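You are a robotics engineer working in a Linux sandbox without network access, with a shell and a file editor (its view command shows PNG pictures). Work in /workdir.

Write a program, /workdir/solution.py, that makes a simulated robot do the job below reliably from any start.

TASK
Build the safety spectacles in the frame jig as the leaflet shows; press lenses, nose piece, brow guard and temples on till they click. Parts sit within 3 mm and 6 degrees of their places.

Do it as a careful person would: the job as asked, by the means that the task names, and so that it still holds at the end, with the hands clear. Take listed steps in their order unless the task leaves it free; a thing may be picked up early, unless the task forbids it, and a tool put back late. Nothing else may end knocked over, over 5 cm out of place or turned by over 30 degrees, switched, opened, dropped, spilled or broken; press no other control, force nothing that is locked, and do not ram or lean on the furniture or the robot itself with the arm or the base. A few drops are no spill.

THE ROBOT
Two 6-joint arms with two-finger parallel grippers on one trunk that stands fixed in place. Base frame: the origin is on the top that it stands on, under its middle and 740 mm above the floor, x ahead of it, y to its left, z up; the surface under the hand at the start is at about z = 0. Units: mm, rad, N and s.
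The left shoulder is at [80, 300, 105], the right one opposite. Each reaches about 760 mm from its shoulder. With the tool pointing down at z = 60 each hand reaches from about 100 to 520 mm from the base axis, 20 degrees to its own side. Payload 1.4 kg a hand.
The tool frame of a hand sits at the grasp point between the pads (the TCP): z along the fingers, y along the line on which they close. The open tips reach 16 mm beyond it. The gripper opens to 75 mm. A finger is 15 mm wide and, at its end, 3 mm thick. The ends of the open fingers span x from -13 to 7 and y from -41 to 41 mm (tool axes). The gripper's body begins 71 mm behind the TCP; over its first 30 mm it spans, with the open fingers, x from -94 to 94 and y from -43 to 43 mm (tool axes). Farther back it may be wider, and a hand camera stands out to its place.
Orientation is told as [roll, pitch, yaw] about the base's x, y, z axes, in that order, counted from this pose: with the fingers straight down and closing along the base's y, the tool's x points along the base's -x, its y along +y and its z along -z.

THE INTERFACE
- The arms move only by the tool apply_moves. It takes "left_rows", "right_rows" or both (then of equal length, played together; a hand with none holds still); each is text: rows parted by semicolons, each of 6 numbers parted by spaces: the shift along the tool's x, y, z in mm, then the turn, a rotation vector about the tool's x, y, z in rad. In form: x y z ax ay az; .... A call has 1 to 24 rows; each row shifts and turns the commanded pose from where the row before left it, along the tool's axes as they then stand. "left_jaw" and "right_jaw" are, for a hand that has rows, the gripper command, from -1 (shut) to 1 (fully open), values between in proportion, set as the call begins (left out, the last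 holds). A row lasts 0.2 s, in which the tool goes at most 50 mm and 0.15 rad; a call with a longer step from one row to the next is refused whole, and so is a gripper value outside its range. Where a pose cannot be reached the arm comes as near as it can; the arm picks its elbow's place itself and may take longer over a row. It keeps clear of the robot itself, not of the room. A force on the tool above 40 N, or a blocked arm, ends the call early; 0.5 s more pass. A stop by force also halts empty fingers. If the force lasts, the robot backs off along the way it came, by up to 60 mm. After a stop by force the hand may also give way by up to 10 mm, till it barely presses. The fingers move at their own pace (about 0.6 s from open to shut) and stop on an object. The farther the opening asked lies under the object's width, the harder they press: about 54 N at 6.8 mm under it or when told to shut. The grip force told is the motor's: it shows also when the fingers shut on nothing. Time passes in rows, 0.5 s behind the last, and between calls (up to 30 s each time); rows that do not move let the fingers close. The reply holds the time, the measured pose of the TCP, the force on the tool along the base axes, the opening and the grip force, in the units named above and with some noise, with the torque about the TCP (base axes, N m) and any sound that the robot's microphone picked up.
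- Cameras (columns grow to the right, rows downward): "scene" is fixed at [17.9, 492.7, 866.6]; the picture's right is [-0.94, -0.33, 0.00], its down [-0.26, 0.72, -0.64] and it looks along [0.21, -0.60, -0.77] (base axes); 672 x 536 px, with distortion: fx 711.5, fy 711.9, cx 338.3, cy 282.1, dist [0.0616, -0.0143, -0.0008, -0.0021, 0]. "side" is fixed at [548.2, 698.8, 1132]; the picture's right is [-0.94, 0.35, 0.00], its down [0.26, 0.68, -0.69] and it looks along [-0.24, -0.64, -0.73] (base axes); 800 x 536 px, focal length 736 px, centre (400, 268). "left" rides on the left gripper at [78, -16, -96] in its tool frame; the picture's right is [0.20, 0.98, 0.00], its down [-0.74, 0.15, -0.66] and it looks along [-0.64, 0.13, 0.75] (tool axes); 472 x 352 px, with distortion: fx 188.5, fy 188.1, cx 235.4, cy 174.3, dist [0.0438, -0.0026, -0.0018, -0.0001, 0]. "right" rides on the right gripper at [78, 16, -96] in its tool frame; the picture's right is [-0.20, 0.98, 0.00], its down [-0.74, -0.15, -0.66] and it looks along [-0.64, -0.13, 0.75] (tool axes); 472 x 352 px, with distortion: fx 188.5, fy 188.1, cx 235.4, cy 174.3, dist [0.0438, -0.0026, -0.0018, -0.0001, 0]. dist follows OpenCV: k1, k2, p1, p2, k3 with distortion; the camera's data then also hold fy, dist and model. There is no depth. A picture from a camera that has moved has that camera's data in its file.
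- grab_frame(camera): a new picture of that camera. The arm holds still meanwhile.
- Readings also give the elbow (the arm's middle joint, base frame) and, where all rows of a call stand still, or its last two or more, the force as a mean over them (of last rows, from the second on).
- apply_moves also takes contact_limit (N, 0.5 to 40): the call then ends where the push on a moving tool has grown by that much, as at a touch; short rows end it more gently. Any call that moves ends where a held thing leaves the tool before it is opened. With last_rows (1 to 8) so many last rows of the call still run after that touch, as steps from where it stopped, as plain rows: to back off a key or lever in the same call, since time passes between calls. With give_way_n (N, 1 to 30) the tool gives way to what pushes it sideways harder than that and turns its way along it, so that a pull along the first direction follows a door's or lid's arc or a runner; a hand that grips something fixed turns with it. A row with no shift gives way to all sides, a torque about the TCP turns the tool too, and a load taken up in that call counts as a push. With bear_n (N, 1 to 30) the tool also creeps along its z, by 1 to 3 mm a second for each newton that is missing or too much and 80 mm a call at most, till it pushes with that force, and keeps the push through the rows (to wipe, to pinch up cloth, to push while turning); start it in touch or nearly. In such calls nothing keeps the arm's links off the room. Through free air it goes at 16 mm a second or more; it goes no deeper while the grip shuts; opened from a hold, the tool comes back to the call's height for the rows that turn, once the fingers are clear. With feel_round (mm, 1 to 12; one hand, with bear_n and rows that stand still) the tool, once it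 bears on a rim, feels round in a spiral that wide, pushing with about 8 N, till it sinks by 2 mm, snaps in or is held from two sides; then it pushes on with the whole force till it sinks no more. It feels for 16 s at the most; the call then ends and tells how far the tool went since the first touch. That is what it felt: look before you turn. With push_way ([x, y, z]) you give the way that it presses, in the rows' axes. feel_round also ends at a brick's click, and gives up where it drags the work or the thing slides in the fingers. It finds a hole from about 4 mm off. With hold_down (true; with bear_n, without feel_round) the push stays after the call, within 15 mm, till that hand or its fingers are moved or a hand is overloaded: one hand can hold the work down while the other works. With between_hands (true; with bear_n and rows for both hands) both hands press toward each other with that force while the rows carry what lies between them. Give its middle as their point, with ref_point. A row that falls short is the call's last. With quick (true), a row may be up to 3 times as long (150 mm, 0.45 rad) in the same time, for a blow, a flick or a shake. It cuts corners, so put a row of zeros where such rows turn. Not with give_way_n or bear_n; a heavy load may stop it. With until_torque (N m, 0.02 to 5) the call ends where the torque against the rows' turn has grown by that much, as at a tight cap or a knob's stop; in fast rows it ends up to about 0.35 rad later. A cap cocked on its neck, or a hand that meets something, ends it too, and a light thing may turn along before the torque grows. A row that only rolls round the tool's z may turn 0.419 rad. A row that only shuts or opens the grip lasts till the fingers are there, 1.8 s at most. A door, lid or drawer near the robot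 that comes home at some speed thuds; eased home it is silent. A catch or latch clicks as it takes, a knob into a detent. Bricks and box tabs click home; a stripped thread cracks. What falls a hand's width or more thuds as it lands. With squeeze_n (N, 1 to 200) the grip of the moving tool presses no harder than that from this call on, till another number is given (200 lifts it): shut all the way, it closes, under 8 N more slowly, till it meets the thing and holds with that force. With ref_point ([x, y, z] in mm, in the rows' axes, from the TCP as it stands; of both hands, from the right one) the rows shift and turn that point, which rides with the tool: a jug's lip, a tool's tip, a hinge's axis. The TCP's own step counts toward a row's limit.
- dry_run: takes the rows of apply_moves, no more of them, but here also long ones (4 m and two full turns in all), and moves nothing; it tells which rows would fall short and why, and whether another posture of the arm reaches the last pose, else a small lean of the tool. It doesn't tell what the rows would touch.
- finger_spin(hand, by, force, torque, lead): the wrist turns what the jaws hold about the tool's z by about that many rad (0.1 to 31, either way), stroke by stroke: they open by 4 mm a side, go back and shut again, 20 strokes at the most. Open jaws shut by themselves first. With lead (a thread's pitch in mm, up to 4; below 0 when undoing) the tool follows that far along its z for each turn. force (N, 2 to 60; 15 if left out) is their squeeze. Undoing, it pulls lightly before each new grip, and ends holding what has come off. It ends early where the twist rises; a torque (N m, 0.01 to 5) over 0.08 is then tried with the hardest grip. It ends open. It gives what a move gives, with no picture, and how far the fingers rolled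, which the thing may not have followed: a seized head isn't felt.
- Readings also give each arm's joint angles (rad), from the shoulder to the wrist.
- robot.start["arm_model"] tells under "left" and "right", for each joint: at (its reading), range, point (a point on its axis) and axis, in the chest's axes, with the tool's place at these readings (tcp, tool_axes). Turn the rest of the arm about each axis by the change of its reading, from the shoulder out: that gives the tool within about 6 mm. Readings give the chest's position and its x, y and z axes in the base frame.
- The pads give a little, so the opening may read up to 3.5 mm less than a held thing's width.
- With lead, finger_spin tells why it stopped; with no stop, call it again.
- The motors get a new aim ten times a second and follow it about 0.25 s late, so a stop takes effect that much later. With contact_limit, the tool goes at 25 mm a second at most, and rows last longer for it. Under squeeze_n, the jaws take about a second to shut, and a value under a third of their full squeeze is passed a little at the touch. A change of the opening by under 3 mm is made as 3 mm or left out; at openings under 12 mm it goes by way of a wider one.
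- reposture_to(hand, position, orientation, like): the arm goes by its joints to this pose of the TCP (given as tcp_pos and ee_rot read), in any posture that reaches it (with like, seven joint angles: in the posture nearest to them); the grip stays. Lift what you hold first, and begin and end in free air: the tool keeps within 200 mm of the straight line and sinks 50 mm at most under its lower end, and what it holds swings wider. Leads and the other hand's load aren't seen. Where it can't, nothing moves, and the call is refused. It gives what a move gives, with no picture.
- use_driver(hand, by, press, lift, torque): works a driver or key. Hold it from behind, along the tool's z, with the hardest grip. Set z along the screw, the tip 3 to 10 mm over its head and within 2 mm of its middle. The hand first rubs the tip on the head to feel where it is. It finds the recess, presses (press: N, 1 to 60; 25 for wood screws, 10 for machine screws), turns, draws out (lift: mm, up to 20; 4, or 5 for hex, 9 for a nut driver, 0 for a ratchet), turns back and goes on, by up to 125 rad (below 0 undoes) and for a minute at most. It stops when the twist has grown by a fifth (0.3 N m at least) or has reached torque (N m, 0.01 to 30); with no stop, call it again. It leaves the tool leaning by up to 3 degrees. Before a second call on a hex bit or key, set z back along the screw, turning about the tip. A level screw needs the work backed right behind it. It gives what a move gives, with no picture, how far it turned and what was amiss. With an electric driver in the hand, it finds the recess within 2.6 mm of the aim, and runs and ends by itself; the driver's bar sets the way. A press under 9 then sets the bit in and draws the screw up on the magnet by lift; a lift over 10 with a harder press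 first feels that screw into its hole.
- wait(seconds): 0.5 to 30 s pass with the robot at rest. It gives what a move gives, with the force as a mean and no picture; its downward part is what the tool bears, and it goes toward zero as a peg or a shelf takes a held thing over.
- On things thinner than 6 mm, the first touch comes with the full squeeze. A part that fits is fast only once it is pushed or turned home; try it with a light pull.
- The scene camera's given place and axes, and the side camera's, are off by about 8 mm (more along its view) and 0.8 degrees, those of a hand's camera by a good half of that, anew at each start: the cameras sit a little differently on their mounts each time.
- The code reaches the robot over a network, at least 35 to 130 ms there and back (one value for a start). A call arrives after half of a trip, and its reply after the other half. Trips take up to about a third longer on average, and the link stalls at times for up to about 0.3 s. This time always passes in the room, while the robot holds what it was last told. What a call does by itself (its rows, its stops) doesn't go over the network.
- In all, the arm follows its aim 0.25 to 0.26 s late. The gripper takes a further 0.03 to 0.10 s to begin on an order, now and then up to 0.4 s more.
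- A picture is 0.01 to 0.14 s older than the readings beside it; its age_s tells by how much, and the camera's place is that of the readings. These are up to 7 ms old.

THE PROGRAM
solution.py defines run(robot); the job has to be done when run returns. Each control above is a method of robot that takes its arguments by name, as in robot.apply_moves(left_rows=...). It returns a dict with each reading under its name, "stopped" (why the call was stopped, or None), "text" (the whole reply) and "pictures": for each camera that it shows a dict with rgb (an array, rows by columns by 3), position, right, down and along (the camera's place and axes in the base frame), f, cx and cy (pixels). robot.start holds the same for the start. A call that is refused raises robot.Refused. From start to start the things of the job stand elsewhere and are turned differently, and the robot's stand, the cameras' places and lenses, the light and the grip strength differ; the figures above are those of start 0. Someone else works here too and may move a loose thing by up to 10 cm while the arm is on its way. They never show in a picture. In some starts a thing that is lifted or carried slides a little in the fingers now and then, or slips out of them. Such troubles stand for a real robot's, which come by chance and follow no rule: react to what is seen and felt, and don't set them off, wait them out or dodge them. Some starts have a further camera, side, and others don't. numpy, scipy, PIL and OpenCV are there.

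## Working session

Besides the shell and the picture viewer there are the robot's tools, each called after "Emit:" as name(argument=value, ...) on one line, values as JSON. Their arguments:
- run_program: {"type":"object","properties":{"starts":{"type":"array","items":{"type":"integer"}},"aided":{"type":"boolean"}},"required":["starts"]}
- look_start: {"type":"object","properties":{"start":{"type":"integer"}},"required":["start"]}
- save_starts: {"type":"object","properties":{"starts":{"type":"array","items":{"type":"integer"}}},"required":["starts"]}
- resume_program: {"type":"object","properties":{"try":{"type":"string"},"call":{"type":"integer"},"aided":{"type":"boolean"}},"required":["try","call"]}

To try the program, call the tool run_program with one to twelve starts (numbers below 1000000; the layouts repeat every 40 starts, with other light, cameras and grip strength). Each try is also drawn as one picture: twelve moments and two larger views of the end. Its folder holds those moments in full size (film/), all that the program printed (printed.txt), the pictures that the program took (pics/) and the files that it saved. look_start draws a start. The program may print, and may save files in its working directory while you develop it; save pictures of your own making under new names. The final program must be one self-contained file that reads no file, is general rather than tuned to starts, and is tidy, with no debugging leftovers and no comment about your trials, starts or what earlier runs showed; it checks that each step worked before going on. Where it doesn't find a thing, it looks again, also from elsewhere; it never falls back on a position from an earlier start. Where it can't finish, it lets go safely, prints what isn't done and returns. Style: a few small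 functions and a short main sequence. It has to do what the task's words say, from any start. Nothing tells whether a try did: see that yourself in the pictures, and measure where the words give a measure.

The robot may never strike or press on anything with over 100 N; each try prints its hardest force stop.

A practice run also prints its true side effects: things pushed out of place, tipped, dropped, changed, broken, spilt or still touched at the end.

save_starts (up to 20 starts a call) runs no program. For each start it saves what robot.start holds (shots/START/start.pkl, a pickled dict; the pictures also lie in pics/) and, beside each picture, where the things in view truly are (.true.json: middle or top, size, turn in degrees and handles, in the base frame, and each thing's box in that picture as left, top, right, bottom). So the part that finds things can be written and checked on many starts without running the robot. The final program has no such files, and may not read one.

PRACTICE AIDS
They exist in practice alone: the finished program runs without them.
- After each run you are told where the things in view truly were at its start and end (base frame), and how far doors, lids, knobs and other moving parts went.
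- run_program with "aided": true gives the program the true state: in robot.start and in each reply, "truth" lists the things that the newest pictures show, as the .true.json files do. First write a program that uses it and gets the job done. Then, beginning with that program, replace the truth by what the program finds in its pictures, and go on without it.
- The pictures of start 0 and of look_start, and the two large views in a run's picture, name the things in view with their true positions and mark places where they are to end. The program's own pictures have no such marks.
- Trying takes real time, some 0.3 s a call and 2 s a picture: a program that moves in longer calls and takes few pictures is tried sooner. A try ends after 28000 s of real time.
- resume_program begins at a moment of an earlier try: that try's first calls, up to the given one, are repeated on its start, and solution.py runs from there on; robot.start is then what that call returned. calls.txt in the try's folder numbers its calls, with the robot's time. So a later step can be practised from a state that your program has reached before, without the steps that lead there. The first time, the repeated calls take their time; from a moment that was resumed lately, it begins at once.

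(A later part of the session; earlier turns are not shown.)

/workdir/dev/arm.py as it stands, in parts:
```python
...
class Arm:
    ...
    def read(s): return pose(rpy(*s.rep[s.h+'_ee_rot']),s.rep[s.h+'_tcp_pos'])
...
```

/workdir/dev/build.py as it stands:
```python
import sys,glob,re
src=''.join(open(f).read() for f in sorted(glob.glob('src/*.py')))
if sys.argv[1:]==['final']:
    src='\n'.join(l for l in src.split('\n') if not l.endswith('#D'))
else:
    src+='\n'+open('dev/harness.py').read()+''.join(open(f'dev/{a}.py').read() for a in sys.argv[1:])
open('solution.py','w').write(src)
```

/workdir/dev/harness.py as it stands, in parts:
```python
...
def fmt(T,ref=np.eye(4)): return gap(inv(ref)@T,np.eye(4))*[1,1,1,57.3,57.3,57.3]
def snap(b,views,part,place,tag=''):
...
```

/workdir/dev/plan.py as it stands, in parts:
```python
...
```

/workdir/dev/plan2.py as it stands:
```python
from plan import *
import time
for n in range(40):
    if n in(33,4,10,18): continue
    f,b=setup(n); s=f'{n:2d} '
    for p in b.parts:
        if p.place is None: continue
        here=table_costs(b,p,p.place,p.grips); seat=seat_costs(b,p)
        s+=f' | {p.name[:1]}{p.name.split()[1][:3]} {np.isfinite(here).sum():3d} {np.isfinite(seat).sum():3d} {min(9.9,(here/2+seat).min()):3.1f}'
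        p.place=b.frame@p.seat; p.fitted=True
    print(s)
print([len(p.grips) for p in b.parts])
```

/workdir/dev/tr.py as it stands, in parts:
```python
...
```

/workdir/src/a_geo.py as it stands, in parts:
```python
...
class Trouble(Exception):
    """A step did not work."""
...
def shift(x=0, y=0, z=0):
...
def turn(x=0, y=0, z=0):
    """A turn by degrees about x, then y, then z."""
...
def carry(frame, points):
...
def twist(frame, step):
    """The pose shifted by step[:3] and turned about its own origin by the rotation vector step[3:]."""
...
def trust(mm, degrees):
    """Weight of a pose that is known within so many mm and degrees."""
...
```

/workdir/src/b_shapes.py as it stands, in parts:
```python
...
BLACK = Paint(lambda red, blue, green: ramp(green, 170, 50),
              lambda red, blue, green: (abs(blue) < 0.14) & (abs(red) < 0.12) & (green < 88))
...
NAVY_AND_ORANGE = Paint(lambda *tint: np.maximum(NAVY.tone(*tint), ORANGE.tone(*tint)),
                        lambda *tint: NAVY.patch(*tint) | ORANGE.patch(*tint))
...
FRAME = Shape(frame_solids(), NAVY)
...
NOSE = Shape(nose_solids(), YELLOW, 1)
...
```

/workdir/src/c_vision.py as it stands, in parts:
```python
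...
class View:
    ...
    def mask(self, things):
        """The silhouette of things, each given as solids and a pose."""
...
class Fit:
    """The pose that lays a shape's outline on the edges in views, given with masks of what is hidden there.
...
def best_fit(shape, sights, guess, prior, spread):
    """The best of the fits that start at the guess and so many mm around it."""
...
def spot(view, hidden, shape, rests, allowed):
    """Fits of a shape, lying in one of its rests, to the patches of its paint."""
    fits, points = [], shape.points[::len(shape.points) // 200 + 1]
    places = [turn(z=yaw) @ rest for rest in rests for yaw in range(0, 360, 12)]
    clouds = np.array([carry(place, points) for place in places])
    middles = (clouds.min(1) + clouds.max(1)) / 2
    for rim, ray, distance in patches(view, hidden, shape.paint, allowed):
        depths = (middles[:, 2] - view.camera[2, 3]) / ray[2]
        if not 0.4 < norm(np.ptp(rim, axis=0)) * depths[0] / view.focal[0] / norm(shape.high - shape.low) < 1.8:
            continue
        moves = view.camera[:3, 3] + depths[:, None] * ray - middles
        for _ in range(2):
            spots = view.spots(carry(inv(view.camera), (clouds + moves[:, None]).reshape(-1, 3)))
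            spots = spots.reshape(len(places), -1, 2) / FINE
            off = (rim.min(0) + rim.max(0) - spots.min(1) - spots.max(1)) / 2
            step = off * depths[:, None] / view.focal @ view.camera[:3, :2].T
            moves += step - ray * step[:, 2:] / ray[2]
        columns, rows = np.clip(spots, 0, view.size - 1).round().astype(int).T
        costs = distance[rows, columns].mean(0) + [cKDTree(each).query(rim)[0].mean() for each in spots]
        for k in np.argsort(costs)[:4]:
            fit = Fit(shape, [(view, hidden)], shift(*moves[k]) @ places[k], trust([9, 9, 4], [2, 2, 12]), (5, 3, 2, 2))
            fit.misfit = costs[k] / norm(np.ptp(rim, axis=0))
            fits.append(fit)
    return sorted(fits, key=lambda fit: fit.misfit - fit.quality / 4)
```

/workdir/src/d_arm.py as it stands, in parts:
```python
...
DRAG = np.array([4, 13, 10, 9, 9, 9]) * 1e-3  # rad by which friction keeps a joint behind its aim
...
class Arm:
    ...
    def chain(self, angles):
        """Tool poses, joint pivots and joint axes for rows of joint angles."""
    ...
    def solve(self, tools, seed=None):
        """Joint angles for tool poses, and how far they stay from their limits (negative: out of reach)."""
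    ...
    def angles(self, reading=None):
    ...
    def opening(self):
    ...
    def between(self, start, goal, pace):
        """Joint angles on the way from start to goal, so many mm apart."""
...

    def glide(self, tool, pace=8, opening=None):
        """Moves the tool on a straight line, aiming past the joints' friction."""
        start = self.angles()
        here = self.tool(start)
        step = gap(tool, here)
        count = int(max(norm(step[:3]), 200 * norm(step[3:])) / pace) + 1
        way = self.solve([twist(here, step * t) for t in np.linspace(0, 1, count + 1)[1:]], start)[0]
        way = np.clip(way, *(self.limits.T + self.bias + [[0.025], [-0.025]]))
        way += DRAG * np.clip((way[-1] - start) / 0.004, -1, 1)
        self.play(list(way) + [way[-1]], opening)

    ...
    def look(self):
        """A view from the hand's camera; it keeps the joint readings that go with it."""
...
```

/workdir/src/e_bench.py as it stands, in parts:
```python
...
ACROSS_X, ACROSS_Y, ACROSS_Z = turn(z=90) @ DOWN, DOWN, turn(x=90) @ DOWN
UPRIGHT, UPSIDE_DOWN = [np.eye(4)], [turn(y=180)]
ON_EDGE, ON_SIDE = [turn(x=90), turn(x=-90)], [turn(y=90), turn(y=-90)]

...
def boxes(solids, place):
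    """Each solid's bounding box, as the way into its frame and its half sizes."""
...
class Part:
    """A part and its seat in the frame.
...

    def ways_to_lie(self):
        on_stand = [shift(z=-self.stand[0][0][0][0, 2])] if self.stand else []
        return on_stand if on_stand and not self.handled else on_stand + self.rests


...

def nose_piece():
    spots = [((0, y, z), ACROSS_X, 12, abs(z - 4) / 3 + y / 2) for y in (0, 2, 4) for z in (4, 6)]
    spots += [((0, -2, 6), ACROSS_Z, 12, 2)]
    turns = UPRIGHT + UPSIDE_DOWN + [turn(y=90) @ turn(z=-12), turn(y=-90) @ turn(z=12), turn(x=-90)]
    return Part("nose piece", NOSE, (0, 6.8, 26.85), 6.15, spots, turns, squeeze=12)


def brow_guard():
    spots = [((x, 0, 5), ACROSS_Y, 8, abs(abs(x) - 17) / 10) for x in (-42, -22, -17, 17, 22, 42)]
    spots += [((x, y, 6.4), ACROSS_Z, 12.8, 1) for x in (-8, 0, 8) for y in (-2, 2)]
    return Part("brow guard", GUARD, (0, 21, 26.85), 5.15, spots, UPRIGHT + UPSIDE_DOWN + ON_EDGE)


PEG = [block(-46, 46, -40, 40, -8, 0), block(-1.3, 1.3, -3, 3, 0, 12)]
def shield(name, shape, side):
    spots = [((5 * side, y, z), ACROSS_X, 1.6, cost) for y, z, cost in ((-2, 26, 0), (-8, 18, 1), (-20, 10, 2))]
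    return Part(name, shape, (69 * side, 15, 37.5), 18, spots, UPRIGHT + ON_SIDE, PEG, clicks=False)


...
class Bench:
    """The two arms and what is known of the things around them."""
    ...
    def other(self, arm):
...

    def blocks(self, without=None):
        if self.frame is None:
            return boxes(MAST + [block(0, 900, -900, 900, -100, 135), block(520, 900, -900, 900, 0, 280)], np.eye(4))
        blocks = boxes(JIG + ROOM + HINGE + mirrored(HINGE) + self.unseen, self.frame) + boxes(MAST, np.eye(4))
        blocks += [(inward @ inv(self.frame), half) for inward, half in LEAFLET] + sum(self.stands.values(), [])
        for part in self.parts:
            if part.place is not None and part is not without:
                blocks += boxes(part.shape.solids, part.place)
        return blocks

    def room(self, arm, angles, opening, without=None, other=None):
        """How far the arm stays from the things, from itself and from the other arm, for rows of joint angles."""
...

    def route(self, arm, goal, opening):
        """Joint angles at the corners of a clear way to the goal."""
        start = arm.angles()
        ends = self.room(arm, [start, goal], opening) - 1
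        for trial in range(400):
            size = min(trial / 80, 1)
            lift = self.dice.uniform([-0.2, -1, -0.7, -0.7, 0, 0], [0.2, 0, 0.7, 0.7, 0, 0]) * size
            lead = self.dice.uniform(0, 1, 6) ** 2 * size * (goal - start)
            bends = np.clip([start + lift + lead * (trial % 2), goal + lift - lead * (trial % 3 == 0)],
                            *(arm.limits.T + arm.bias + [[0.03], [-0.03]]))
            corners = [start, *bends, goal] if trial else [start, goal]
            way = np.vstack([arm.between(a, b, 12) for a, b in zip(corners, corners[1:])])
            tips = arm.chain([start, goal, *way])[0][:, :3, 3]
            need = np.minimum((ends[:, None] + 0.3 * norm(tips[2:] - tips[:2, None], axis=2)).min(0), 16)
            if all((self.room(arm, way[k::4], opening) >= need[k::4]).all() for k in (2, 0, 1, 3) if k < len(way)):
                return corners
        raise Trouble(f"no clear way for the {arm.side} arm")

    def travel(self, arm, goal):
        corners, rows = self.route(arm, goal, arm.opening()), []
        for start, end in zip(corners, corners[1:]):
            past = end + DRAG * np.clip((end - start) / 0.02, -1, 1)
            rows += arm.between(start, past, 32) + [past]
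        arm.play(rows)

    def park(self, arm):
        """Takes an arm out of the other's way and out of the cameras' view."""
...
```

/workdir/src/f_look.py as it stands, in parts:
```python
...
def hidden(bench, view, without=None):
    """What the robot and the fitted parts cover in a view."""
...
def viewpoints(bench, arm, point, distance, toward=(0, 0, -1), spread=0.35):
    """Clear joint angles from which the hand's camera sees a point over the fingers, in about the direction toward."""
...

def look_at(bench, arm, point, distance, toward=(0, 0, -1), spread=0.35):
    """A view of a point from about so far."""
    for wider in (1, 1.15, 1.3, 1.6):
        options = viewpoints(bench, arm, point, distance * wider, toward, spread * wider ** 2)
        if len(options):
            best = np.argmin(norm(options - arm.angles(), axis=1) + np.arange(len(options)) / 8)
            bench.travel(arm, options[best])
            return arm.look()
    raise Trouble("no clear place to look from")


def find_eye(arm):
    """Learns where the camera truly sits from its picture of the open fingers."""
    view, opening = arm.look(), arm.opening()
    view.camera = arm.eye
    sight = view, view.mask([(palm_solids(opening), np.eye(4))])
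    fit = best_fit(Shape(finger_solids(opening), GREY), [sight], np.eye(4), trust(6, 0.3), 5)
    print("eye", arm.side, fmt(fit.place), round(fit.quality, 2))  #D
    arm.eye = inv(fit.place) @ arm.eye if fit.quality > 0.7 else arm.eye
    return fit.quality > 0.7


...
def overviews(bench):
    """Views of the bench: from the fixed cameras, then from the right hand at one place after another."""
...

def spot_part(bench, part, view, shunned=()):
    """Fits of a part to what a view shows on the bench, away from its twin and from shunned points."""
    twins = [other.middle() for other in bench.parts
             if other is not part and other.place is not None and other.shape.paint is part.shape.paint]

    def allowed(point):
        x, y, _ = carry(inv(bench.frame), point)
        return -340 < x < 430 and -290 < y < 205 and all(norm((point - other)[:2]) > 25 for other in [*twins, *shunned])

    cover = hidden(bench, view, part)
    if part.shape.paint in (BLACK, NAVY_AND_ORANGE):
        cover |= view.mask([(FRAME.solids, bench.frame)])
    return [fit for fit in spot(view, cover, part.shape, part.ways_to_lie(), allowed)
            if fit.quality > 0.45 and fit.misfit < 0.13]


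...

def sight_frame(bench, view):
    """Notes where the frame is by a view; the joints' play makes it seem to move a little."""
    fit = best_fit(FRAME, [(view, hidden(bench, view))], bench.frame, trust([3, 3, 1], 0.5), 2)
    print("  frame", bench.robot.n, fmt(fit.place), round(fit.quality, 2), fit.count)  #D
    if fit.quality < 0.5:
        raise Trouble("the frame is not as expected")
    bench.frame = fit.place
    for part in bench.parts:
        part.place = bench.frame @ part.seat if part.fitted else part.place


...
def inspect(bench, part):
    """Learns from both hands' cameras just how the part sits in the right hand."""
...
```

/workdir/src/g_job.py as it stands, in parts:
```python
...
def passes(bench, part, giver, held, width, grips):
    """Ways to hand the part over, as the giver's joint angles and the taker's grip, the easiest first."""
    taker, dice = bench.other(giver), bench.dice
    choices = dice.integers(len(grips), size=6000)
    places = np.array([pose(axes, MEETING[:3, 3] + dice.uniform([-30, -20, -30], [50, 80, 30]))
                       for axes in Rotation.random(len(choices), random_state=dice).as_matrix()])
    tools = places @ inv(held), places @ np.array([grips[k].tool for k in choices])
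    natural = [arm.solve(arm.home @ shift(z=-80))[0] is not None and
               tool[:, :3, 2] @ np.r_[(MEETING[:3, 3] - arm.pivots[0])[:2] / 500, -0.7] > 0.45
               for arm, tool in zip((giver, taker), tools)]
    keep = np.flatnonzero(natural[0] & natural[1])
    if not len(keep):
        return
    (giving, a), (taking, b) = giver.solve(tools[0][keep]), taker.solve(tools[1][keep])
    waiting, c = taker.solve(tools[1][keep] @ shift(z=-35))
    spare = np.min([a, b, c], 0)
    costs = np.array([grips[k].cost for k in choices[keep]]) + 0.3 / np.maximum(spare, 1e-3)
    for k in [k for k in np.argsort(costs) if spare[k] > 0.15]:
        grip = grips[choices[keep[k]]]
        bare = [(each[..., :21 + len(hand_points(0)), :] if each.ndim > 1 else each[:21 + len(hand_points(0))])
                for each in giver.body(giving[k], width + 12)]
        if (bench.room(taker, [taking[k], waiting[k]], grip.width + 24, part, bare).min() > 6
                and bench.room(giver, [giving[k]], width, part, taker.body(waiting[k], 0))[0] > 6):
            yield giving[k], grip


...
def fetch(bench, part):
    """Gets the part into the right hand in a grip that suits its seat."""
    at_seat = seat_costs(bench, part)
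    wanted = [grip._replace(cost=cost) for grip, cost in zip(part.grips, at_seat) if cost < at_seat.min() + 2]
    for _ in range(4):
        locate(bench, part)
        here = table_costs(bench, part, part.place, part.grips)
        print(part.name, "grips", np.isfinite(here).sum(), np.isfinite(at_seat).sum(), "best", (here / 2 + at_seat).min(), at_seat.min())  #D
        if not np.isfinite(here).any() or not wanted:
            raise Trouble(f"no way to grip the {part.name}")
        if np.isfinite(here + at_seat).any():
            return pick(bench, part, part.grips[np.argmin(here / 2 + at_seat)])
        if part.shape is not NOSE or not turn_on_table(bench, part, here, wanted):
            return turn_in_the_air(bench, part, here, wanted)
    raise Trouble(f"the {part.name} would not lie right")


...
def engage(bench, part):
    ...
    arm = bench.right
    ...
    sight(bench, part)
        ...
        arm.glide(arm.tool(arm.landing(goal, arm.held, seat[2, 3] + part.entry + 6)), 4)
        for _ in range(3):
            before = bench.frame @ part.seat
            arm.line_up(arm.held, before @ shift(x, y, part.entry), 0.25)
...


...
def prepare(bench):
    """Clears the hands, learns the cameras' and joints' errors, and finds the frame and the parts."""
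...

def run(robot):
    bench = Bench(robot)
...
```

View /workdir/v/s.png

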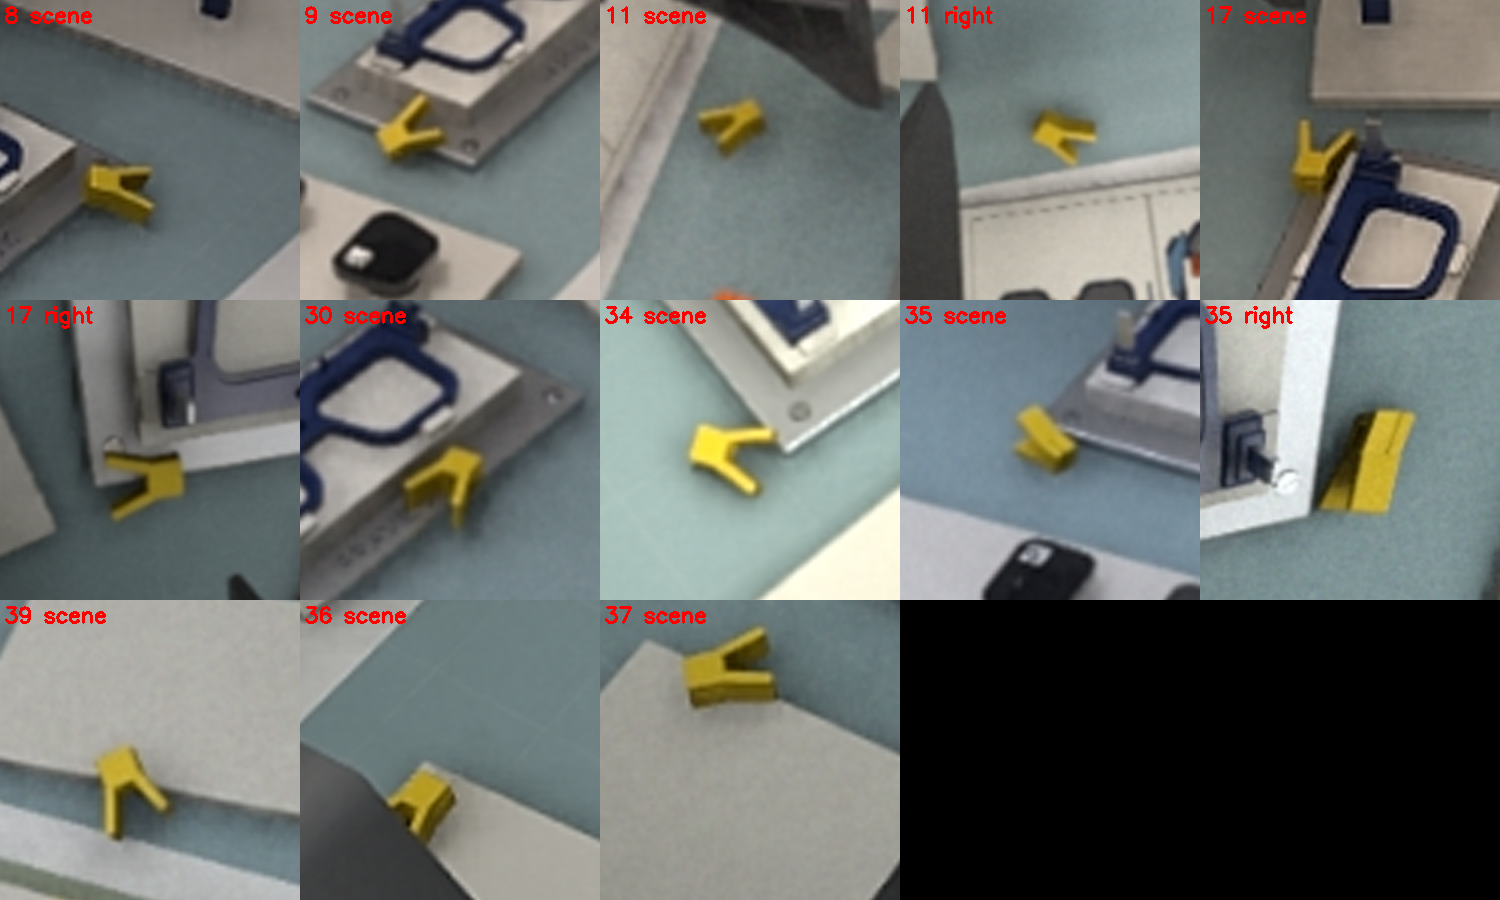

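```bash
cd /workdir && python - <<'E'
s=open('src/e_bench.py').read()
old=s[s.index("def nose_piece():"):s.index("def brow_guard():")]
new='''def nose_piece():
    spots = [((0, y, z), ACROSS_X, 12, abs(z - 4) / 3 + y / 2) for y in (0, 2, 4) for z in (4, 6)]
    spots += [((x, y, 6), ACROSS_Z, 12, ROUGH) for x, y in ((0, -2), (0, 2), (8, -15), (-8, -15))]
    for yaw, y in product(range(15, 180, 15), (-6, -1, 4)):
        points = carry(turn(z=-yaw), NOSE.points)
        span = points[np.abs(points[:, 1] - y) < 6, 0]
        middle = carry(turn(z=yaw), ((span.min() + span.max()) / 2, y, 6))
        spots.append((middle, turn(z=yaw) @ ACROSS_X, np.ptp(span), ROUGH + np.ptp(span) / 10))
    turns = UPRIGHT + UPSIDE_DOWN + [turn(y=90) @ turn(z=-12), turn(y=-90) @ turn(z=12), turn(x=-90)]
    return Part("nose piece", NOSE, (0, 6.8, 26.85), 6.15, spots, turns, squeeze=12)


'''
s=s.replace(old,new)
s=s.replace("ON_EDGE, ON_SIDE =","ROUGH = 20  # the cost of a grip that only serves to move a part\nON_EDGE, ON_SIDE =")
s=s.replace("""((-2, 26, 0), (-8, 18, 1), (-20, 10, 2))]
""","""((-2, 26, 0), (-8, 18, 1), (-20, 10, 2))]
    spots += [((5 * side, -13.6, 5), ACROSS_Y, 41.1, 6)]
""")
old=s[s.index("    def route(self"):s.index("    def travel(self")]
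new='''    def route(self, arm, goal, opening):
        """Joint angles at the corners of a clear way to the goal."""
        start, dice = arm.angles(), self.dice
        ends, tips = self.room(arm, [start, goal], opening) - 1, arm.chain([start, goal])[0][:, None, :3, 3]
        exits = [arm.ways_out(end) for end in (start, goal)]
        for trial in range(500):
            size = min(trial / 80, 1)
            first, last = (dice.choice(each) for each in exits)
            lift = dice.uniform([-0.2, -1, -0.7, -0.7, 0, 0], [0.2, 0, 0.7, 0.7, 0, 0]) * size
            lead = dice.uniform(0, 1, 6) ** 2 * size * (last - first)
            bends = np.clip([first + lift + lead * (trial % 2), last + lift - lead * (trial % 3 == 0)],
                            *(arm.limits.T + arm.bias + [[0.03], [-0.03]]))
            corners = [start, first, *bends[:2 * (trial > 8)], last, goal] if trial else [start, goal]
            way = np.vstack([arm.between(a, b, 12) for a, b in zip(corners, corners[1:])])
            need = np.minimum((ends[:, None] + 0.15 * norm(arm.chain(way)[0][:, :3, 3] - tips, axis=2)).min(0), 16)
            if all((self.room(arm, way[k::4], opening) >= need[k::4]).all() for k in (2, 0, 1, 3) if k < len(way)):
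                return corners
        raise Trouble(f"no clear way for the {arm.side} arm")

'''
s=s.replace(old,new)
s=s.replace("""        for start, end in zip(corners, corners[1:]):
            past = end + DRAG * np.clip((end - start) / 0.02, -1, 1)
            rows += arm.between(start, past, 32) + [past]
""","""        for start, end in zip(corners, corners[1:]):
            past = end + DRAG * np.clip((end - start) / 0.02, -1, 1)
            rows += arm.between(start, past, 32) + [past] if (end != start).any() or not rows else []
""")
open('src/e_bench.py','w').write(s)
s=open('src/d_arm.py').read()
s=s.replace('''    def glide(self, tool''','''    def ways_out(self, angles):
        """These joint angles, and others at which the tool is drawn back or lifted."""
        tool, up = self.tool(angles), np.array([0, 0, 1])
        steps = product((30, 60, 100), (up, -tool[:3, 2], 0.6 * (up - tool[:3, 2])))
        ends, spare = self.solve([shift(*length * way) @ tool for length, way in steps], angles)
        return np.vstack([angles, angles, ends[spare > 0.03]])

    def glide(self, tool''')
open('src/d_arm.py','w').write(s)
E
sed -i 's/^for n in range(40):/for n in map(int,sys.argv[1:]):/' dev/plan2.py; python dev/plan2.py 0 5 11 17 26 > /tmp/a.txt & python dev/plan2.py 30 32 34 36 20; wait; cat /tmp/a.txt
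```

```text
30  | rlen  33  26 2.7 | llen  42  21 3.9 | npie  28 208 9.9 | bgua  26  54 9.9 | rshi  19  29 3.2 | lshi  25  30 1.1 | rtem  11  11 3.0 | ltem  19  16 3.1
32  | rlen  30  32 2.7 | llen  39  21 3.9 | npie 228 215 1.1 | bgua  60  57 9.9 | rshi  16  30 3.3 | lshi  18  30 9.9 | rtem  17  17 2.9 | ltem  15  16 3.1
34  | rlen  18  20 5.3 | llen  30  13 4.0 | npie 141 194 1.2 | bgua  34  35 9.9 | rshi  20  29 3.2 | lshi  25  23 9.9 | rtem  14  14 3.1 | ltem  18  10 4.2
36  | rlen  18  14 9.9 | llen  30  13 4.0 | npie  38 190 9.9 | bgua  19  32 9.9 | rshi  20  28 3.2 | lshi  26  23 2.9 | rtem  11  12 3.1 | ltem  17  10 4.2
20  | rlen   6  22 7.2 | llen  16  13 6.6 | npie 148 195 1.3 | bgua  30  40 9.9 | rshi  20  32 3.2 | lshi  30  23 2.2 | rtem  18  20 3.1 | ltem  24  10 4.2
[576, 576, 1955, 564, 225, 225, 264, 264]
 0  | rlen  42  26 2.6 | llen  42  21 3.9 | npie 164 203 9.9 | bgua  21  53 9.9 | rshi  15  28 3.7 | lshi  12  30 9.9 | rtem  11  11 2.9 | ltem  14  16 3.1
 5  | rlen  18  14 9.9 | llen  36  13 4.0 | npie 127 186 1.3 | bgua  34  32 9.9 | rshi  19  26 3.3 | lshi  25  23 9.9 | rtem  14  12 3.1 | ltem  16  10 4.2
11  | rlen  36  32 2.6 | llen  42  21 3.9 | npie 127 215 9.9 | bgua  41  58 9.9 | rshi  16  32 3.3 | lshi  24  30 1.2 | rtem  16  17 3.0 | ltem  20  16 3.1
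17  | rlen  24  26 2.8 | llen  33  21 3.9 | npie  63 202 9.9 | bgua  18  51 9.9 | rshi  20  26 3.3 | lshi  39  30 1.1 | rtem   5  11 2.9 | ltem  10  16 3.1
26  | rlen   6  22 7.4 | llen  12  13 7.4 | npie 123 193 9.9 | bgua   9  35 9.9 | rshi  22  34 3.2 | lshi  27  23 2.2 | rtem   4  22 3.2 | ltem  22  10 4.2
[576, 576, 1955, 564, 225, 225, 264, 264]
```

```bash
cd /workdir && python - <<'E'
s=open('src/f_look.py').read()
old=s[s.index("def look_at("):s.index("def find_eye(")]
new='''def look_at(bench, arm, point, distance, toward=(0, 0, -1), spread=0.35, unlike=()):
    """A view of a point from about so far, if possible from elsewhere than the views in unlike."""
    for wider in (1, 1.15, 1.3, 1.6):
        options = viewpoints(bench, arm, point, distance * wider, toward, spread * wider ** 2)
        if len(options):
            costs = norm(options - arm.angles(), axis=1) + np.arange(len(options)) / 8
            for view in unlike:
                costs -= np.minimum(norm((arm.chain(options)[0] @ arm.eye - view.camera)[:, :3, 3], axis=1), 100) / 6
            bench.travel(arm, options[np.argmin(costs)])
            return arm.look()
    raise Trouble("no clear place to look from")


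'''
s=s.replace(old,new)
old=s[s.index("def spot_part("):s.index("def sight_frame(")]
new='''def spot_part(bench, part, view, shunned=(), quality=0.45):
    """Fits of a part to what a view shows on the bench, away from its twin and from shunned points."""
    twins = [other.middle() for other in bench.parts
             if other is not part and other.place is not None and other.shape.paint is part.shape.paint]

    def allowed(point):
        x, y, _ = carry(inv(bench.frame), point)
        return -340 < x < 430 and -290 < y < 205 and all(norm((point - other)[:2]) > 25 for other in [*twins, *shunned])

    cover = hidden(bench, view, part)
    if part.shape.paint in (BLACK, NAVY_AND_ORANGE):
        cover |= view.mask([(FRAME.solids, bench.frame)])
    return [fit for fit in spot(view, cover, part.shape, part.ways_to_lie(), allowed)
            if fit.quality > quality and fit.misfit < 0.13]


def search(bench, parts, shunned=()):
    """Finds roughly where parts are."""
    for view in overviews(bench):
        for part in parts:
            fits = spot_part(bench, part, view, shunned) if part.place is None else []
            if fits:
                part.place = fits[0].place
                print("found", part.name, part.middle(), round(fits[0].quality, 2), round(fits[0].misfit, 3))  #D
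        if all(part.place is not None for part in parts):
            return
    raise Trouble("not to be seen: " + ", ".join(part.name for part in parts if part.place is None))


def refit(bench, view, part, place, mm, degrees):
    """The fit of a part, known within so many mm and degrees, to a view."""
    fit = best_fit(part.shape, [(view, hidden(bench, view, part))], place, trust(mm, degrees), 2.5)
    print("  refit", bench.robot.n, part.name, fmt(fit.place, place), round(fit.quality, 2), fit.count)  #D
    snap(bench, [view], part, fit.place)  #D
    return fit


def fit_loose(bench, part, view, guesses):
    """The fit of a part that may lean on something, to a view and a second one from elsewhere."""
    sights = [(view, hidden(bench, view, part))]
    second = look_at(bench, bench.right, carry(guesses[0], part.shape.middle), 150, spread=0.5, unlike=[view])
    sights.append((second, hidden(bench, second, part)))
    ray = view.camera[:3, 3] - guesses[0][:3, 3]
    leans = [(0, 0), (0.4, 0), (-0.4, 0), (0, 0.4), (0, -0.4)][:5 if part.shape is NOSE else 1]
    fits = [Fit(part.shape, sights, guess, trust(10, 30), (10, 6, 4, 2), twist(guess, np.r_[ray / ray[2] * up, lean, 0]))
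            for guess, lean, up in product(guesses, leans, (0, 7))]
    fit = max(fits, key=lambda fit: fit.count * fit.quality)
    fit = Fit(part.shape, sights, fit.place, trust(10, 30), (3, 2, 2))
    print("  loose", bench.robot.n, part.name, carry(fit.place, part.shape.middle), fit.place[2, :3], round(fit.quality, 2), fit.count)  #D
    snap(bench, [view, second], part, fit.place)  #D
    return fit


def locate(bench, part):
    """Finds from close by just how a part lies; where it is not, searches again."""
    shunned, views = [], []
    for _ in range(8):
        if part.place is None:
            search(bench, [part], shunned)
        point, standing = part.middle(), part.stand and part.place[2, 2] > 0.9 and part.place[2, 3] > 4
        side = part.place[:3, 0] * np.sign(part.place[1, 0]) * (standing and part.entry > 8)
        views = views[-1:] + [look_at(bench, bench.right, point, 150, (0, 0, -1) - 0.7 * side, unlike=views[-1:])]
        fits = [fit for fit in spot_part(bench, part, views[-1], quality=0.3)
                if norm(carry(fit.place, part.shape.middle) - point) < (40 if standing else 150)]
        print("locate", part.name, " ".join(f"{f.quality:.2f}/{f.misfit:.3f}/{f.count}" for f in fits))  #D
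        if fits:
            fit = (refit(bench, views[-1], part, fits[0].place, [5, 5, 3], 2) if standing
                   else fit_loose(bench, part, views[-1], [fit.place for fit in fits[:3]]))
            if fit.quality > 0.55:
                part.place = fit.place
                if standing and not part.handled:
                    bench.stands[part] = boxes(part.stand, part.place)
                return
        if len(views) > 1:
            shunned, views, part.place = shunned + [point], [], None
    raise Trouble(f"the {part.name} is not to be seen from close by")


'''
s=s.replace(old,new)
open('src/f_look.py','w').write(s)
s=open('src/g_job.py').read()
s=s.replace("if np.isfinite(here + at_seat).any():","if (here / 2 + at_seat).min() < ROUGH:")
s=s.replace("""    natural = [arm.solve(arm.home @ shift(z=-80))[0] is not None and
               tool[:, :3, 2]""","""    natural = [tool[:, :3, 2]""")
s=s.replace("""        for _ in range(3):
            try:""","""        for _ in range(2):
            try:""")
open('src/g_job.py','w').write(s)
E
sed -i 's/min(9.9,/min(99,/' dev/plan2.py
python dev/build.py; (python dev/fake.py 0 > /tmp/f0.txt 2>&1 &  python dev/fake.py 2 > /tmp/f1.txt 2>&1; wait); grep -v "^cal\|^     \|^  frame\|^   off\|refit" /tmp/f0.txt | cut -c1-170; grep  "TROUBLE\|FITTED\|Error\|cpu" /tmp/f1.txt
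```

```text
== start 0
eye right [-0.13  0.03  0.43 -0.01  0.07  0.  ] 1.0
eye left [-0.08  0.13  0.33 -0.04  0.05 -0.01] 1.0
bias right [ 3.89  3.27  0.92 -1.15 -3.12 -0.44] [-0.1  -1.8   0.19] [ 349.7  -185.18    0.      0.      0.    -89.71] [0.44 0.32 0.54 0.38 2.01 0.34]
found right temple [ 319.02 -362.36   69.97] 1.0 0.018
found left temple [ 319.02 -362.36   69.97] 1.0 0.018
found right lens [173.54   5.4   23.21] 0.84 0.04
found nose piece [ 252.06 -242.2     7.27] 1.0 0.021
found right shield [ 243.5  -357.74   30.46] 1.0 0.018
found left shield [ 179.34 -349.61   30.64] 1.0 0.017
found brow guard [ 465.25 -157.88   10.37] 0.47 0.024
found left lens [243.65   2.37  24.16] 0.95 0.023
locate right temple 1.00/0.014/287 1.00/0.015/288 1.00/0.016/288 0.78/0.019/250
locate left temple 1.00/0.011/287 1.00/0.011/286 1.00/0.013/286 0.79/0.015/223
bias left [ 0.5   0.7  -5.17  0.92  1.65  3.36] [-1.19  0.1  -3.15] [ 349.71 -185.18    0.      0.      0.    -89.71] [0.68 0.08 0.44 0.94 6.34 0.23]
locate right lens 0.59/0.043/68 0.49/0.023/52 0.46/0.028/61 0.44/0.049/57
right lens grips 42 26 best 2.6059799757806217 1.9689679712995574
  closed 52 right 35.8660031445137 miss [ 0.1  -0.24 -0.03  0.26  0.15  0.04]
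  inspect 57 hand [-0.17 -3.75  4.25 -1.41 -0.44 -1.66] 0.86 part [ -0.32   1.93   1.89   0.65   0.34 -10.82] 0.76 104
   heard 76 snap
FITTED right lens 1
locate left lens 0.66/0.039/74 0.59/0.022/63 0.53/0.042/59 0.46/0.040/51
left lens grips 42 21 best 3.8904310509603697 2.572537133660017
  closed 87 right 35.90374952014935 miss [-0.14  0.15 -0.01 -0.18 -0.02  0.18]
  inspect 92 hand [-0.52 -0.29  1.51  0.16 -0.28  0.45] 0.79 part [ 1.37 -1.77 -0.3  -1.75 -0.46 10.21] 0.76 116
   heard 111 snap
FITTED left lens 1
Traceback (most recent call last):
  File "solution.py", line 1377, in run
    try: globals().get('main',_run)(r)
  File "solution.py", line 1347, in run
    fetch(bench, part)
    ~~~~~^^^^^^^^^^^^^
  File "solution.py", line 1216, in fetch
    locate(bench, part)
    ~~~~~~^^^^^^^^^^^^^
  File "solution.py", line 990, in locate
    side = part.place[:3, 0] * np.sign(part.place[1, 0]) * (standing and part.entry > 8)
ValueError: operands could not be broadcast together with shapes (3,) (0,) 

cpu 36 s, 36 pics
time 182.6999999999988
FITTED right lens 1
FITTED left lens 1
ValueError: operands could not be broadcast together with shapes (3,) (0,) 
cpu 38 s, 38 pics
```

```bash
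cd /workdir && python - <<'E'
s=open('src/f_look.py').read()
old=s[s.index("def spot_part("):s.index("def refit(")]
new='''def spot_part(bench, part, view, shunned=(), quality=0.45):
    """Fits of a part to what a view shows on the bench, away from shunned points."""
    def allowed(point):
        x, y, _ = carry(inv(bench.frame), point)
        return -340 < x < 430 and -290 < y < 205

    cover = hidden(bench, view, part)
    if part.shape.paint in (BLACK, NAVY_AND_ORANGE):
        cover |= view.mask([(FRAME.solids, bench.frame)])
    return [fit for fit in spot(view, cover, part.shape, part.ways_to_lie(), allowed)
            if fit.quality > quality and fit.misfit < 0.13
            and all(norm((carry(fit.place, part.shape.middle) - point)[:2]) > 25 for point in shunned)]


def search(bench, parts, shunned=()):
    """Finds roughly where parts are."""
    for view in overviews(bench):
        for part in parts:
            taken = [twin.middle() for twin in bench.twins(part) if twin.place is not None]
            fits = spot_part(bench, part, view, [*shunned, *taken]) if part.place is None else []
            if fits:
                bench.note(part, fits[0].place)
                print("found", part.name, part.middle(), round(fits[0].quality, 2), round(fits[0].misfit, 3))  #D
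        if all(part.place is not None for part in parts):
            return
    raise Trouble("not to be seen: " + ", ".join(part.name for part in parts if part.place is None))


'''
s=s.replace(old,new)
old=s[s.index("def locate("):s.index("def sight_frame(")]
new='''def close_look(bench, part, kind, view):
    """The fit of a kind of part to a view of where the part should be, or None."""
    fits = [fit for fit in spot_part(bench, kind, view, quality=0.3)
            if norm(carry(fit.place, kind.shape.middle) - part.middle()) < (35 if part.stands() else 150)]
    print("locate", kind.name, " ".join(f"{f.quality:.2f}/{f.misfit:.3f}/{f.count}" for f in fits))  #D
    if fits:
        fit = (refit(bench, view, kind, fits[0].place, [5, 5, 3], 2) if part.stands()
               else fit_loose(bench, kind, view, [fit.place for fit in fits[:3]]))
        return fit if fit.quality > 0.55 else None


def locate(bench, part):
    """Finds from close by just how a part lies; where it is not, searches again."""
    shunned, views = [], []
    for _ in range(8):
        if part.place is None:
            search(bench, [part], shunned)
        side = part.place[:3, 0] * np.sign(part.place[1, 0]) * (part.stands() and part.entry > 8)
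        views.append(look_at(bench, bench.right, part.middle(), 150, (0, 0, -1) - 0.7 * side, unlike=views))
        kinds = [part] + [twin for twin in bench.twins(part)
                          if twin.shape is not part.shape and not (twin.handled or part.handled)]
        fits = {kind: close_look(bench, part, kind, views[-1]) for kind in kinds}
        kind = max(kinds, key=lambda kind: fits[kind].quality * fits[kind].count if fits[kind] else 0)
        if kind is not part:
            part.place, views = kind.place, []
        if fits[kind]:
            bench.note(kind, fits[kind].place)
            if kind is part:
                return
        elif len(views) > 1:
            shunned, views, part.place = shunned + [part.middle()], [], None
    raise Trouble(f"the {part.name} is not to be seen from close by")


'''
s=s.replace(old,new)
open('src/f_look.py','w').write(s)
s=open('src/e_bench.py').read()
s=s.replace('''    def ways_to_lie(self):''','''    def stands(self):
        """Whether it is still on its board."""
        return bool(self.stand) and self.place[2, 2] > 0.9 and self.place[2, 3] > 4

    def ways_to_lie(self):''')
s=s.replace('''    def blocks(self, without=None):''','''    def twins(self, part):
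        return [twin for twin in self.parts if twin is not part and twin.shape.paint is part.shape.paint]

    def note(self, part, place):
        part.place = place
        if part.stands() and not part.handled:
            self.stands[part] = boxes(part.stand, place)

    def blocks(self, without=None):''')
open('src/e_bench.py','w').write(s)
E
python dev/build.py; (python dev/fake.py 0 > /tmp/f0.txt 2>&1 &  python dev/fake.py 2 > /tmp/f1.txt 2>&1; wait); grep -v "^cal\|^     \|^  frame\|^   off\|refit\|^locate\|^found" /tmp/f0.txt | cut -c1-170; grep  "TROUBLE\|FITTED\|Error\|cpu" /tmp/f1.txt
```

```text
== start 0
eye right [-0.13  0.03  0.43 -0.01  0.07  0.  ] 1.0
eye left [-0.08  0.13  0.33 -0.04  0.05 -0.01] 1.0
bias right [ 3.89  3.27  0.92 -1.15 -3.12 -0.44] [-0.1  -1.8   0.19] [ 349.7  -185.18    0.      0.      0.    -89.71] [0.44 0.32 0.54 0.38 2.01 0.34]
bias left [-0.36  2.38 -5.34  3.11  0.41  3.98] [-1.19 -0.33 -1.13] [ 349.71 -185.18    0.      0.      0.    -89.71] [0.45 0.04 0.12 0.38 0.38 0.05]
right lens grips 42 26 best 2.648486467371623 1.9689685043880876
  closed 54 right 35.80752901899322 miss [-0.38  0.63 -0.02  0.07  0.19  0.09]
  inspect 59 hand [-1.36 -0.93  0.95  0.07 -0.07 -0.2 ] 0.82 part [-0.42  0.71 -0.65  0.11  0.32  0.33] 0.96 128
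   heard 77 snap
FITTED right lens 1
left lens grips 42 21 best 3.8973785738682616 2.5580799906528062
  closed 88 right 35.81070940737843 miss [ 0.28  0.86 -0.1  -0.1   0.13  0.17]
  inspect 93 hand [-1.32 -1.11  0.99  0.1  -0.07 -0.16] 0.83 part [-0.29  0.97 -0.37  0.36  0.04  0.25] 0.93 142
   heard 112 snap
FITTED left lens 1
  loose 118 nose piece [ 251.97 -243.48    5.79] [-0.01  0.   -1.  ] 1.0 273
nose piece grips 155 204 best inf 0.7323267555549768
  closed 125 right 12.016299397520026 miss [ 0.16 -0.49 -0.02 -0.16 -0.84 -0.09]
  closed 134 left 7.814040998991802 miss [ 0.01 -0.01 -0.01  0.    0.    0.  ]
TROUBLE 136 the fingers missed the nose piece
  inspect 140 hand [-0.83  1.02 -0.16  0.13 -0.03  0.16] 1.0 part [-0.23 -1.02  1.31  0.44 -0.21 -0.67] 0.99 135
TROUBLE 141 no clear way for the right arm
  inspect 145 hand [-0.91  2.62  0.35 -0.17 -0.05  0.91] 1.0 part [-0.13 -1.57 -1.26 -0.33 -6.65  4.42] 0.09 18
  inspect 148 hand [-1.06  0.75 -0.11  0.14  0.    0.13] 1.0 part [-0.13 -1.57 -1.26 -0.33 -6.65  4.42] 0.09 18
  inspect 151 hand [-0.97  2.   -0.04  0.01 -0.01  0.12] 1.0 part [-0.13 -1.57 -1.26 -0.33 -6.65  4.42] 0.09 18
TROUBLE 152 the brow guard is not as expected in the hand
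  inspect 156 hand [-0.81  3.77  0.48 -0.26 -0.08  0.98] 1.0 part [-0.14 -1.56 -1.26 -0.33 -6.64  4.41] 0.09 18
  inspect 159 hand [-1.06  1.6  -0.19  0.15  0.06  0.11] 1.0 part [-0.13 -1.56 -1.26 -0.33 -6.63  4.41] 0.09 18
  inspect 162 hand [-1.01  2.07  0.11  0.08  0.03  0.24] 1.0 part [-0.13 -1.57 -1.26 -0.33 -6.65  4.42] 0.09 18
TROUBLE 163 the brow guard is not as expected in the hand
  inspect 167 hand [-1.02  3.68  0.58 -0.42 -0.12  1.07] 1.0 part [-1.23  3.71  4.82  0.76 -3.33  0.86] 0.08 25
  inspect 170 hand [-1.06  2.66  0.28 -0.03  0.    0.54] 1.0 part [-1.13  3.12  4.24  0.71 -2.99  0.77] 0.08 23
  inspect 173 hand [-1.12  0.94 -0.12  0.14  0.01  0.12] 1.0 part [-0.97  1.94  3.33  3.53 -2.35  0.4 ] 0.08 26
TROUBLE 174 the right shield is not as expected in the hand
  inspect 178 hand [-1.07  3.45  0.7  -0.49 -0.17  1.12] 1.0 part [-1.09  1.97  4.84 -1.9  -3.28  0.32] 0.08 23
  inspect 181 hand [-1.06  2.75  0.73 -0.51 -0.18  1.27] 1.0 part [-1.31  2.99  5.41  0.07 -3.61  0.58] 0.08 24
  inspect 184 hand [-1.23  1.48  0.14  0.09  0.01  0.17] 1.0 part [-1.29  3.48  4.49  3.77 -3.03  0.94] 0.08 25
TROUBLE 185 the right shield is not as expected in the hand
  inspect 189 hand [-1.01  3.18  0.49 -0.38 -0.12  0.93] 1.0 part [-0.76  3.4   2.67 -0.57 -0.35 -1.35] 0.09 22
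  inspect 192 hand [-1.09  2.38  0.27 -0.24 -0.09  0.5 ] 1.0 part [-1.05  4.23  3.78  0.14 -0.47 -1.71] 0.08 22
  inspect 195 hand [-1.16  1.43  0.09  0.09  0.03  0.17] 1.0 part [-1.06  1.98  3.89  2.76 -0.42 -0.89] 0.09 23
TROUBLE 196 the left shield is not as expected in the hand
  inspect 200 hand [-1.1   0.46 -0.14  0.07  0.07  0.14] 1.0 part [ 0.06  1.13 -0.6   6.17  0.48 -0.49] 0.08 20
  inspect 203 hand [-1.06  1.19 -0.08  0.08  0.04  0.09] 1.0 part [ 0.06  0.1  -0.32  5.79  0.5  -0.21] 0.09 20
  inspect 206 hand [-1.18  0.86 -0.11  0.06  0.01  0.06] 1.0 part [-0.54 -2.62  2.93  5.09 -0.06  0.52] 0.1 24
TROUBLE 207 the left shield is not as expected in the hand
  inspect 211 hand [-1.    0.6  -0.18  0.11  0.01  0.12] 1.0 part [ 0.12 -1.42  0.11 -6.06 -0.46  0.14] 0.03 10
  inspect 214 hand [-0.89  4.04  0.47 -0.39 -0.13  1.12] 1.0 part [  0.18  -5.69   1.69 -18.81  -0.14   1.52] 0.18 57
  inspect 217 hand [-1.22  2.01  0.16  0.12  0.01  0.12] 1.0 part [-0.9   5.37  2.36  5.15 -2.32 -1.3 ] 0.06 23
TROUBLE 218 the right temple is not as expected in the hand
  inspect 222 hand [-1.15  1.53  0.06  0.1   0.03  0.17] 1.0 part [-0.09  1.27  0.04 -0.67 -0.12  2.85] 0.05 17
  inspect 225 hand [-0.96  1.65 -0.07  0.18  0.05  0.31] 1.0 part [  0.18  -4.97   1.47 -18.74  -0.15   1.83] 0.2 62
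  inspect 228 hand [-0.96  1.21 -0.07  0.09 -0.    0.16] 1.0 part [-0.61 -8.38  0.26  0.26 -0.14 -0.81] 0.09 30
TROUBLE 229 the right temple is not as expected in the hand
  inspect 233 hand [-0.96  2.5   0.14  0.14  0.05  0.09] 1.0 part [  0.21  -4.93   1.4  -18.16  -0.2    2.04] 0.15 48
  inspect 236 hand [-0.94  2.62  0.12  0.04 -0.02  0.14] 1.0 part [  0.18  -4.26   1.2  -17.97  -0.2    1.96] 0.15 47
  inspect 239 hand [-0.86  2.85  0.3  -0.49 -0.2   0.9 ] 1.0 part [  0.19  -5.31   1.51 -18.21  -0.2    1.67] 0.15 46
TROUBLE 240 the left temple is not as expected in the hand
  inspect 244 hand [-0.99  0.68 -0.13  0.    0.01  0.15] 1.0 part [-0.83 -7.96  0.62  0.25 -1.13  0.5 ] 0.08 27
  inspect 247 hand [-1.06  1.34 -0.07  0.11  0.03  0.11] 1.0 part [ 0.14 -1.67  0.13 -6.31 -0.51  0.17] 0.03 10
  inspect 250 hand [-0.96  0.37 -0.26  0.08  0.04 -0.03] 1.0 part [ 0.4  -3.97  0.27 -5.9  -0.57  0.4 ] 0.02 7
TROUBLE 251 the left temple is not as expected in the hand
cpu 112 s, 105 pics
time 342.8999999999916
FITTED right lens 1
FITTED left lens 1
TROUBLE 173 the frame is not as expected
TROUBLE 193 the frame is not as expected
TROUBLE 204 the brow guard is not as expected in the hand
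TROUBLE 215 the brow guard is not as expected in the hand
TROUBLE 226 the right shield is not as expected in the hand
TROUBLE 237 the right shield is not as expected in the hand
TROUBLE 248 the left shield is not as expected in the hand
TROUBLE 259 the left shield is not as expected in the hand
TROUBLE 270 the right temple is not as expected in the hand
TROUBLE 281 the right temple is not as expected in the hand
TROUBLE 292 the left temple is not as expected in the hand
TROUBLE 303 the left temple is not as expected in the hand
cpu 85 s, 117 pics
```

```bash
cd /workdir && python - <<'E'
s=open('src/e_bench.py').read()
s=s.replace("turns = UPRIGHT + UPSIDE_DOWN + [turn(y=90) @ turn(z=-12)","turns = UPRIGHT + [turn(y=90) @ turn(z=-12)")
open('src/e_bench.py','w').write(s)
s=open('src/g_job.py').read()
old=s[s.index("def run(robot):"):]
new='''def recover(bench, part):
    """Backs the hands off after a trouble, and notes whether the part is still held."""
    for arm in (bench.right, bench.left):
        if arm.load and arm.opening() < 0.7:
            arm.load = arm.held = part.place = None


def mount(bench, part):
    for _ in range(3):
        try:
            if not bench.right.load:
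                fetch(bench, part)
            inspect(bench, part)
            return fit(bench, part)
        except Trouble as trouble:
            print("TROUBLE", bench.robot.n, trouble)
            recover(bench, part)
    if bench.right.load or bench.left.load: raise Trouble("stuck")  #D


def run(robot):
    bench = Bench(robot)
    prepare(bench)
    for part in bench.parts:
        mount(bench, part)
    bench.park(bench.right)
'''
s=s.replace(old,new)
open('src/g_job.py','w').write(s)
E
python dev/build.py; (python dev/fake.py 0 > /tmp/f0.txt 2>&1 &  python dev/fake.py 2 > /tmp/f1.txt 2>&1; wait); grep -v "^cal\|^     \|^  frame\|^   off\|refit\|^locate\|^found" /tmp/f0.txt | cut -c1-170 | tail -n +16; grep  "TROUBLE\|FITTED\|Error\|cpu" /tmp/f1.txt
```

```text
  loose 118 nose piece [ 251.96 -243.46    5.84] [0.01 0.   1.  ] 1.0 266
nose piece grips 157 204 best 33.32240441512758 0.7323267555549768
  closed 125 right 12.240080904573398 miss [-0.28 -0.01  0.05  0.05 -0.34 -0.13]
  loose 134 nose piece [ 236.89 -145.2     5.51] [-0.03  0.03  1.  ] 1.0 292
nose piece grips 205 204 best 1.9040131362563748 0.7323267555549768
  closed 142 right 13.513009945819748 miss [ 0.07 -0.05 -0.04 -0.06 -0.64 -0.08]
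  inspect 147 hand [-0.86  0.63 -0.22  0.12 -0.04  0.09] 1.0 part [ 0.17  0.66 -1.14  0.13 -0.07 -0.22] 0.99 176
TROUBLE 164 the frame is not as expected
  inspect 168 hand [-1.08  0.81 -0.06  0.01  0.01  0.12] 1.0 part [ 0.07  0.05 -0.    0.16  0.09 -0.21] 1.0 173
TROUBLE 184 the frame is not as expected
  inspect 188 hand [-1.2   1.86  0.25  0.05  0.03  0.21] 1.0 part [ 0.06  0.06  0.01  0.11 -0.29 -0.12] 1.0 175
TROUBLE 204 the frame is not as expected
Traceback (most recent call last):
  File "solution.py", line 1409, in run
    try: globals().get('main',_run)(r)
  File "solution.py", line 1384, in run
    mount(bench, part)
    ~~~~~^^^^^^^^^^^^^
  File "solution.py", line 1377, in mount
    if bench.right.load or bench.left.load: raise Trouble("stuck")  #D
<run_path>.Trouble: stuck

cpu 64 s, 60 pics
time 312.1999999999933
FITTED right lens 1
FITTED left lens 1
TROUBLE 150 the frame is not as expected
TROUBLE 170 the frame is not as expected
TROUBLE 190 the frame is not as expected
cpu 58 s, 58 pics
```

```bash
cd /workdir && grep -n -B22 -m1 "TROUBLE 164" /tmp/f0.txt | cut -c1-170
```

```text
89-locate nose piece 1.00/0.026/120 1.00/0.034/120 1.00/0.063/120
90-  loose 134 nose piece [ 236.89 -145.2     5.51] [-0.03  0.03  1.  ] 1.0 292
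91-nose piece grips 205 204 best 1.9040131362563748 0.7323267555549768
92-  refit 138 nose piece [-0.19 -0.74  0.04 -2.21 -1.53 -0.02] 1.0 161
93-  refit 140 nose piece [-0.02 -0.14 -0.05 -0.63 -0.06 -0.08] 1.0 155
94-     line 0 [ 0.1  -0.05 -0.08] [ 4.   13.   10.    9.03  9.12  9.  ]
95-  closed 142 right 13.513009945819748 miss [ 0.07 -0.05 -0.04 -0.06 -0.64 -0.08]
96-  inspect 147 hand [-0.86  0.63 -0.22  0.12 -0.04  0.09] 1.0 part [ 0.17  0.66 -1.14  0.13 -0.07 -0.22] 0.99 176
97-  frame 150 [ 349.89 -185.05   -0.19    0.24    0.1   -89.69] 0.83 265
98-   off [ 0.44  0.04 21.17 -0.25 -0.07 -0.02]
99-     line 1 [ 0.01 -0.01  0.01] [ 4.   13.   10.    9.03  9.14  9.  ]
100-  frame 153 [ 349.94 -185.08   -0.2     0.39   -0.02  -89.68] 0.82 254
101-   off [-0.52  1.39 12.17  0.87  0.51 -0.02]
102-     landed 154 [ 0.19 -0.68  3.18 -0.77 -0.04 -0.02] F [0, 0, 0] w 13.513009945819748
103-     landed 155 [ 0.45 -1.42  0.18 -1.32 -0.22 -0.02] F [0, 0, 0] w 13.513009945819748
104-     6 157 [ 0.45 -1.42  0.18 -1.32 -0.22 -0.02] F [0, 0, 0] w 13.51300994581975
105-     12 158 [  1.66   0.14 -19.22  -2.22  -1.04  -0.02] F [0, 0, 0] w 13.51300994581975
106-     17 159 [  3.47   2.76 -47.9   -2.93  -2.07  -0.01] F [0, 0, 0] w 13.51300994581975
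107-     22 160 [  5.41   5.7  -85.7   -3.22  -3.03   0.02] F [0, 0, 0] w 13.51300994581975
108-     27 161 [   7.55    6.99 -131.76   -3.03   -3.72    0.04] F [0, 0, 0] w 13.51300994581975
109-     32 162 [  10.37    4.25 -184.13   -2.45   -4.07    0.04] F [0, 0, 0] w 13.51300994581975
110-  frame 164 [ 349.94 -185.08   -0.2     0.39   -0.02  -89.68] 0 0
111:TROUBLE 164 the frame is not as expected
```

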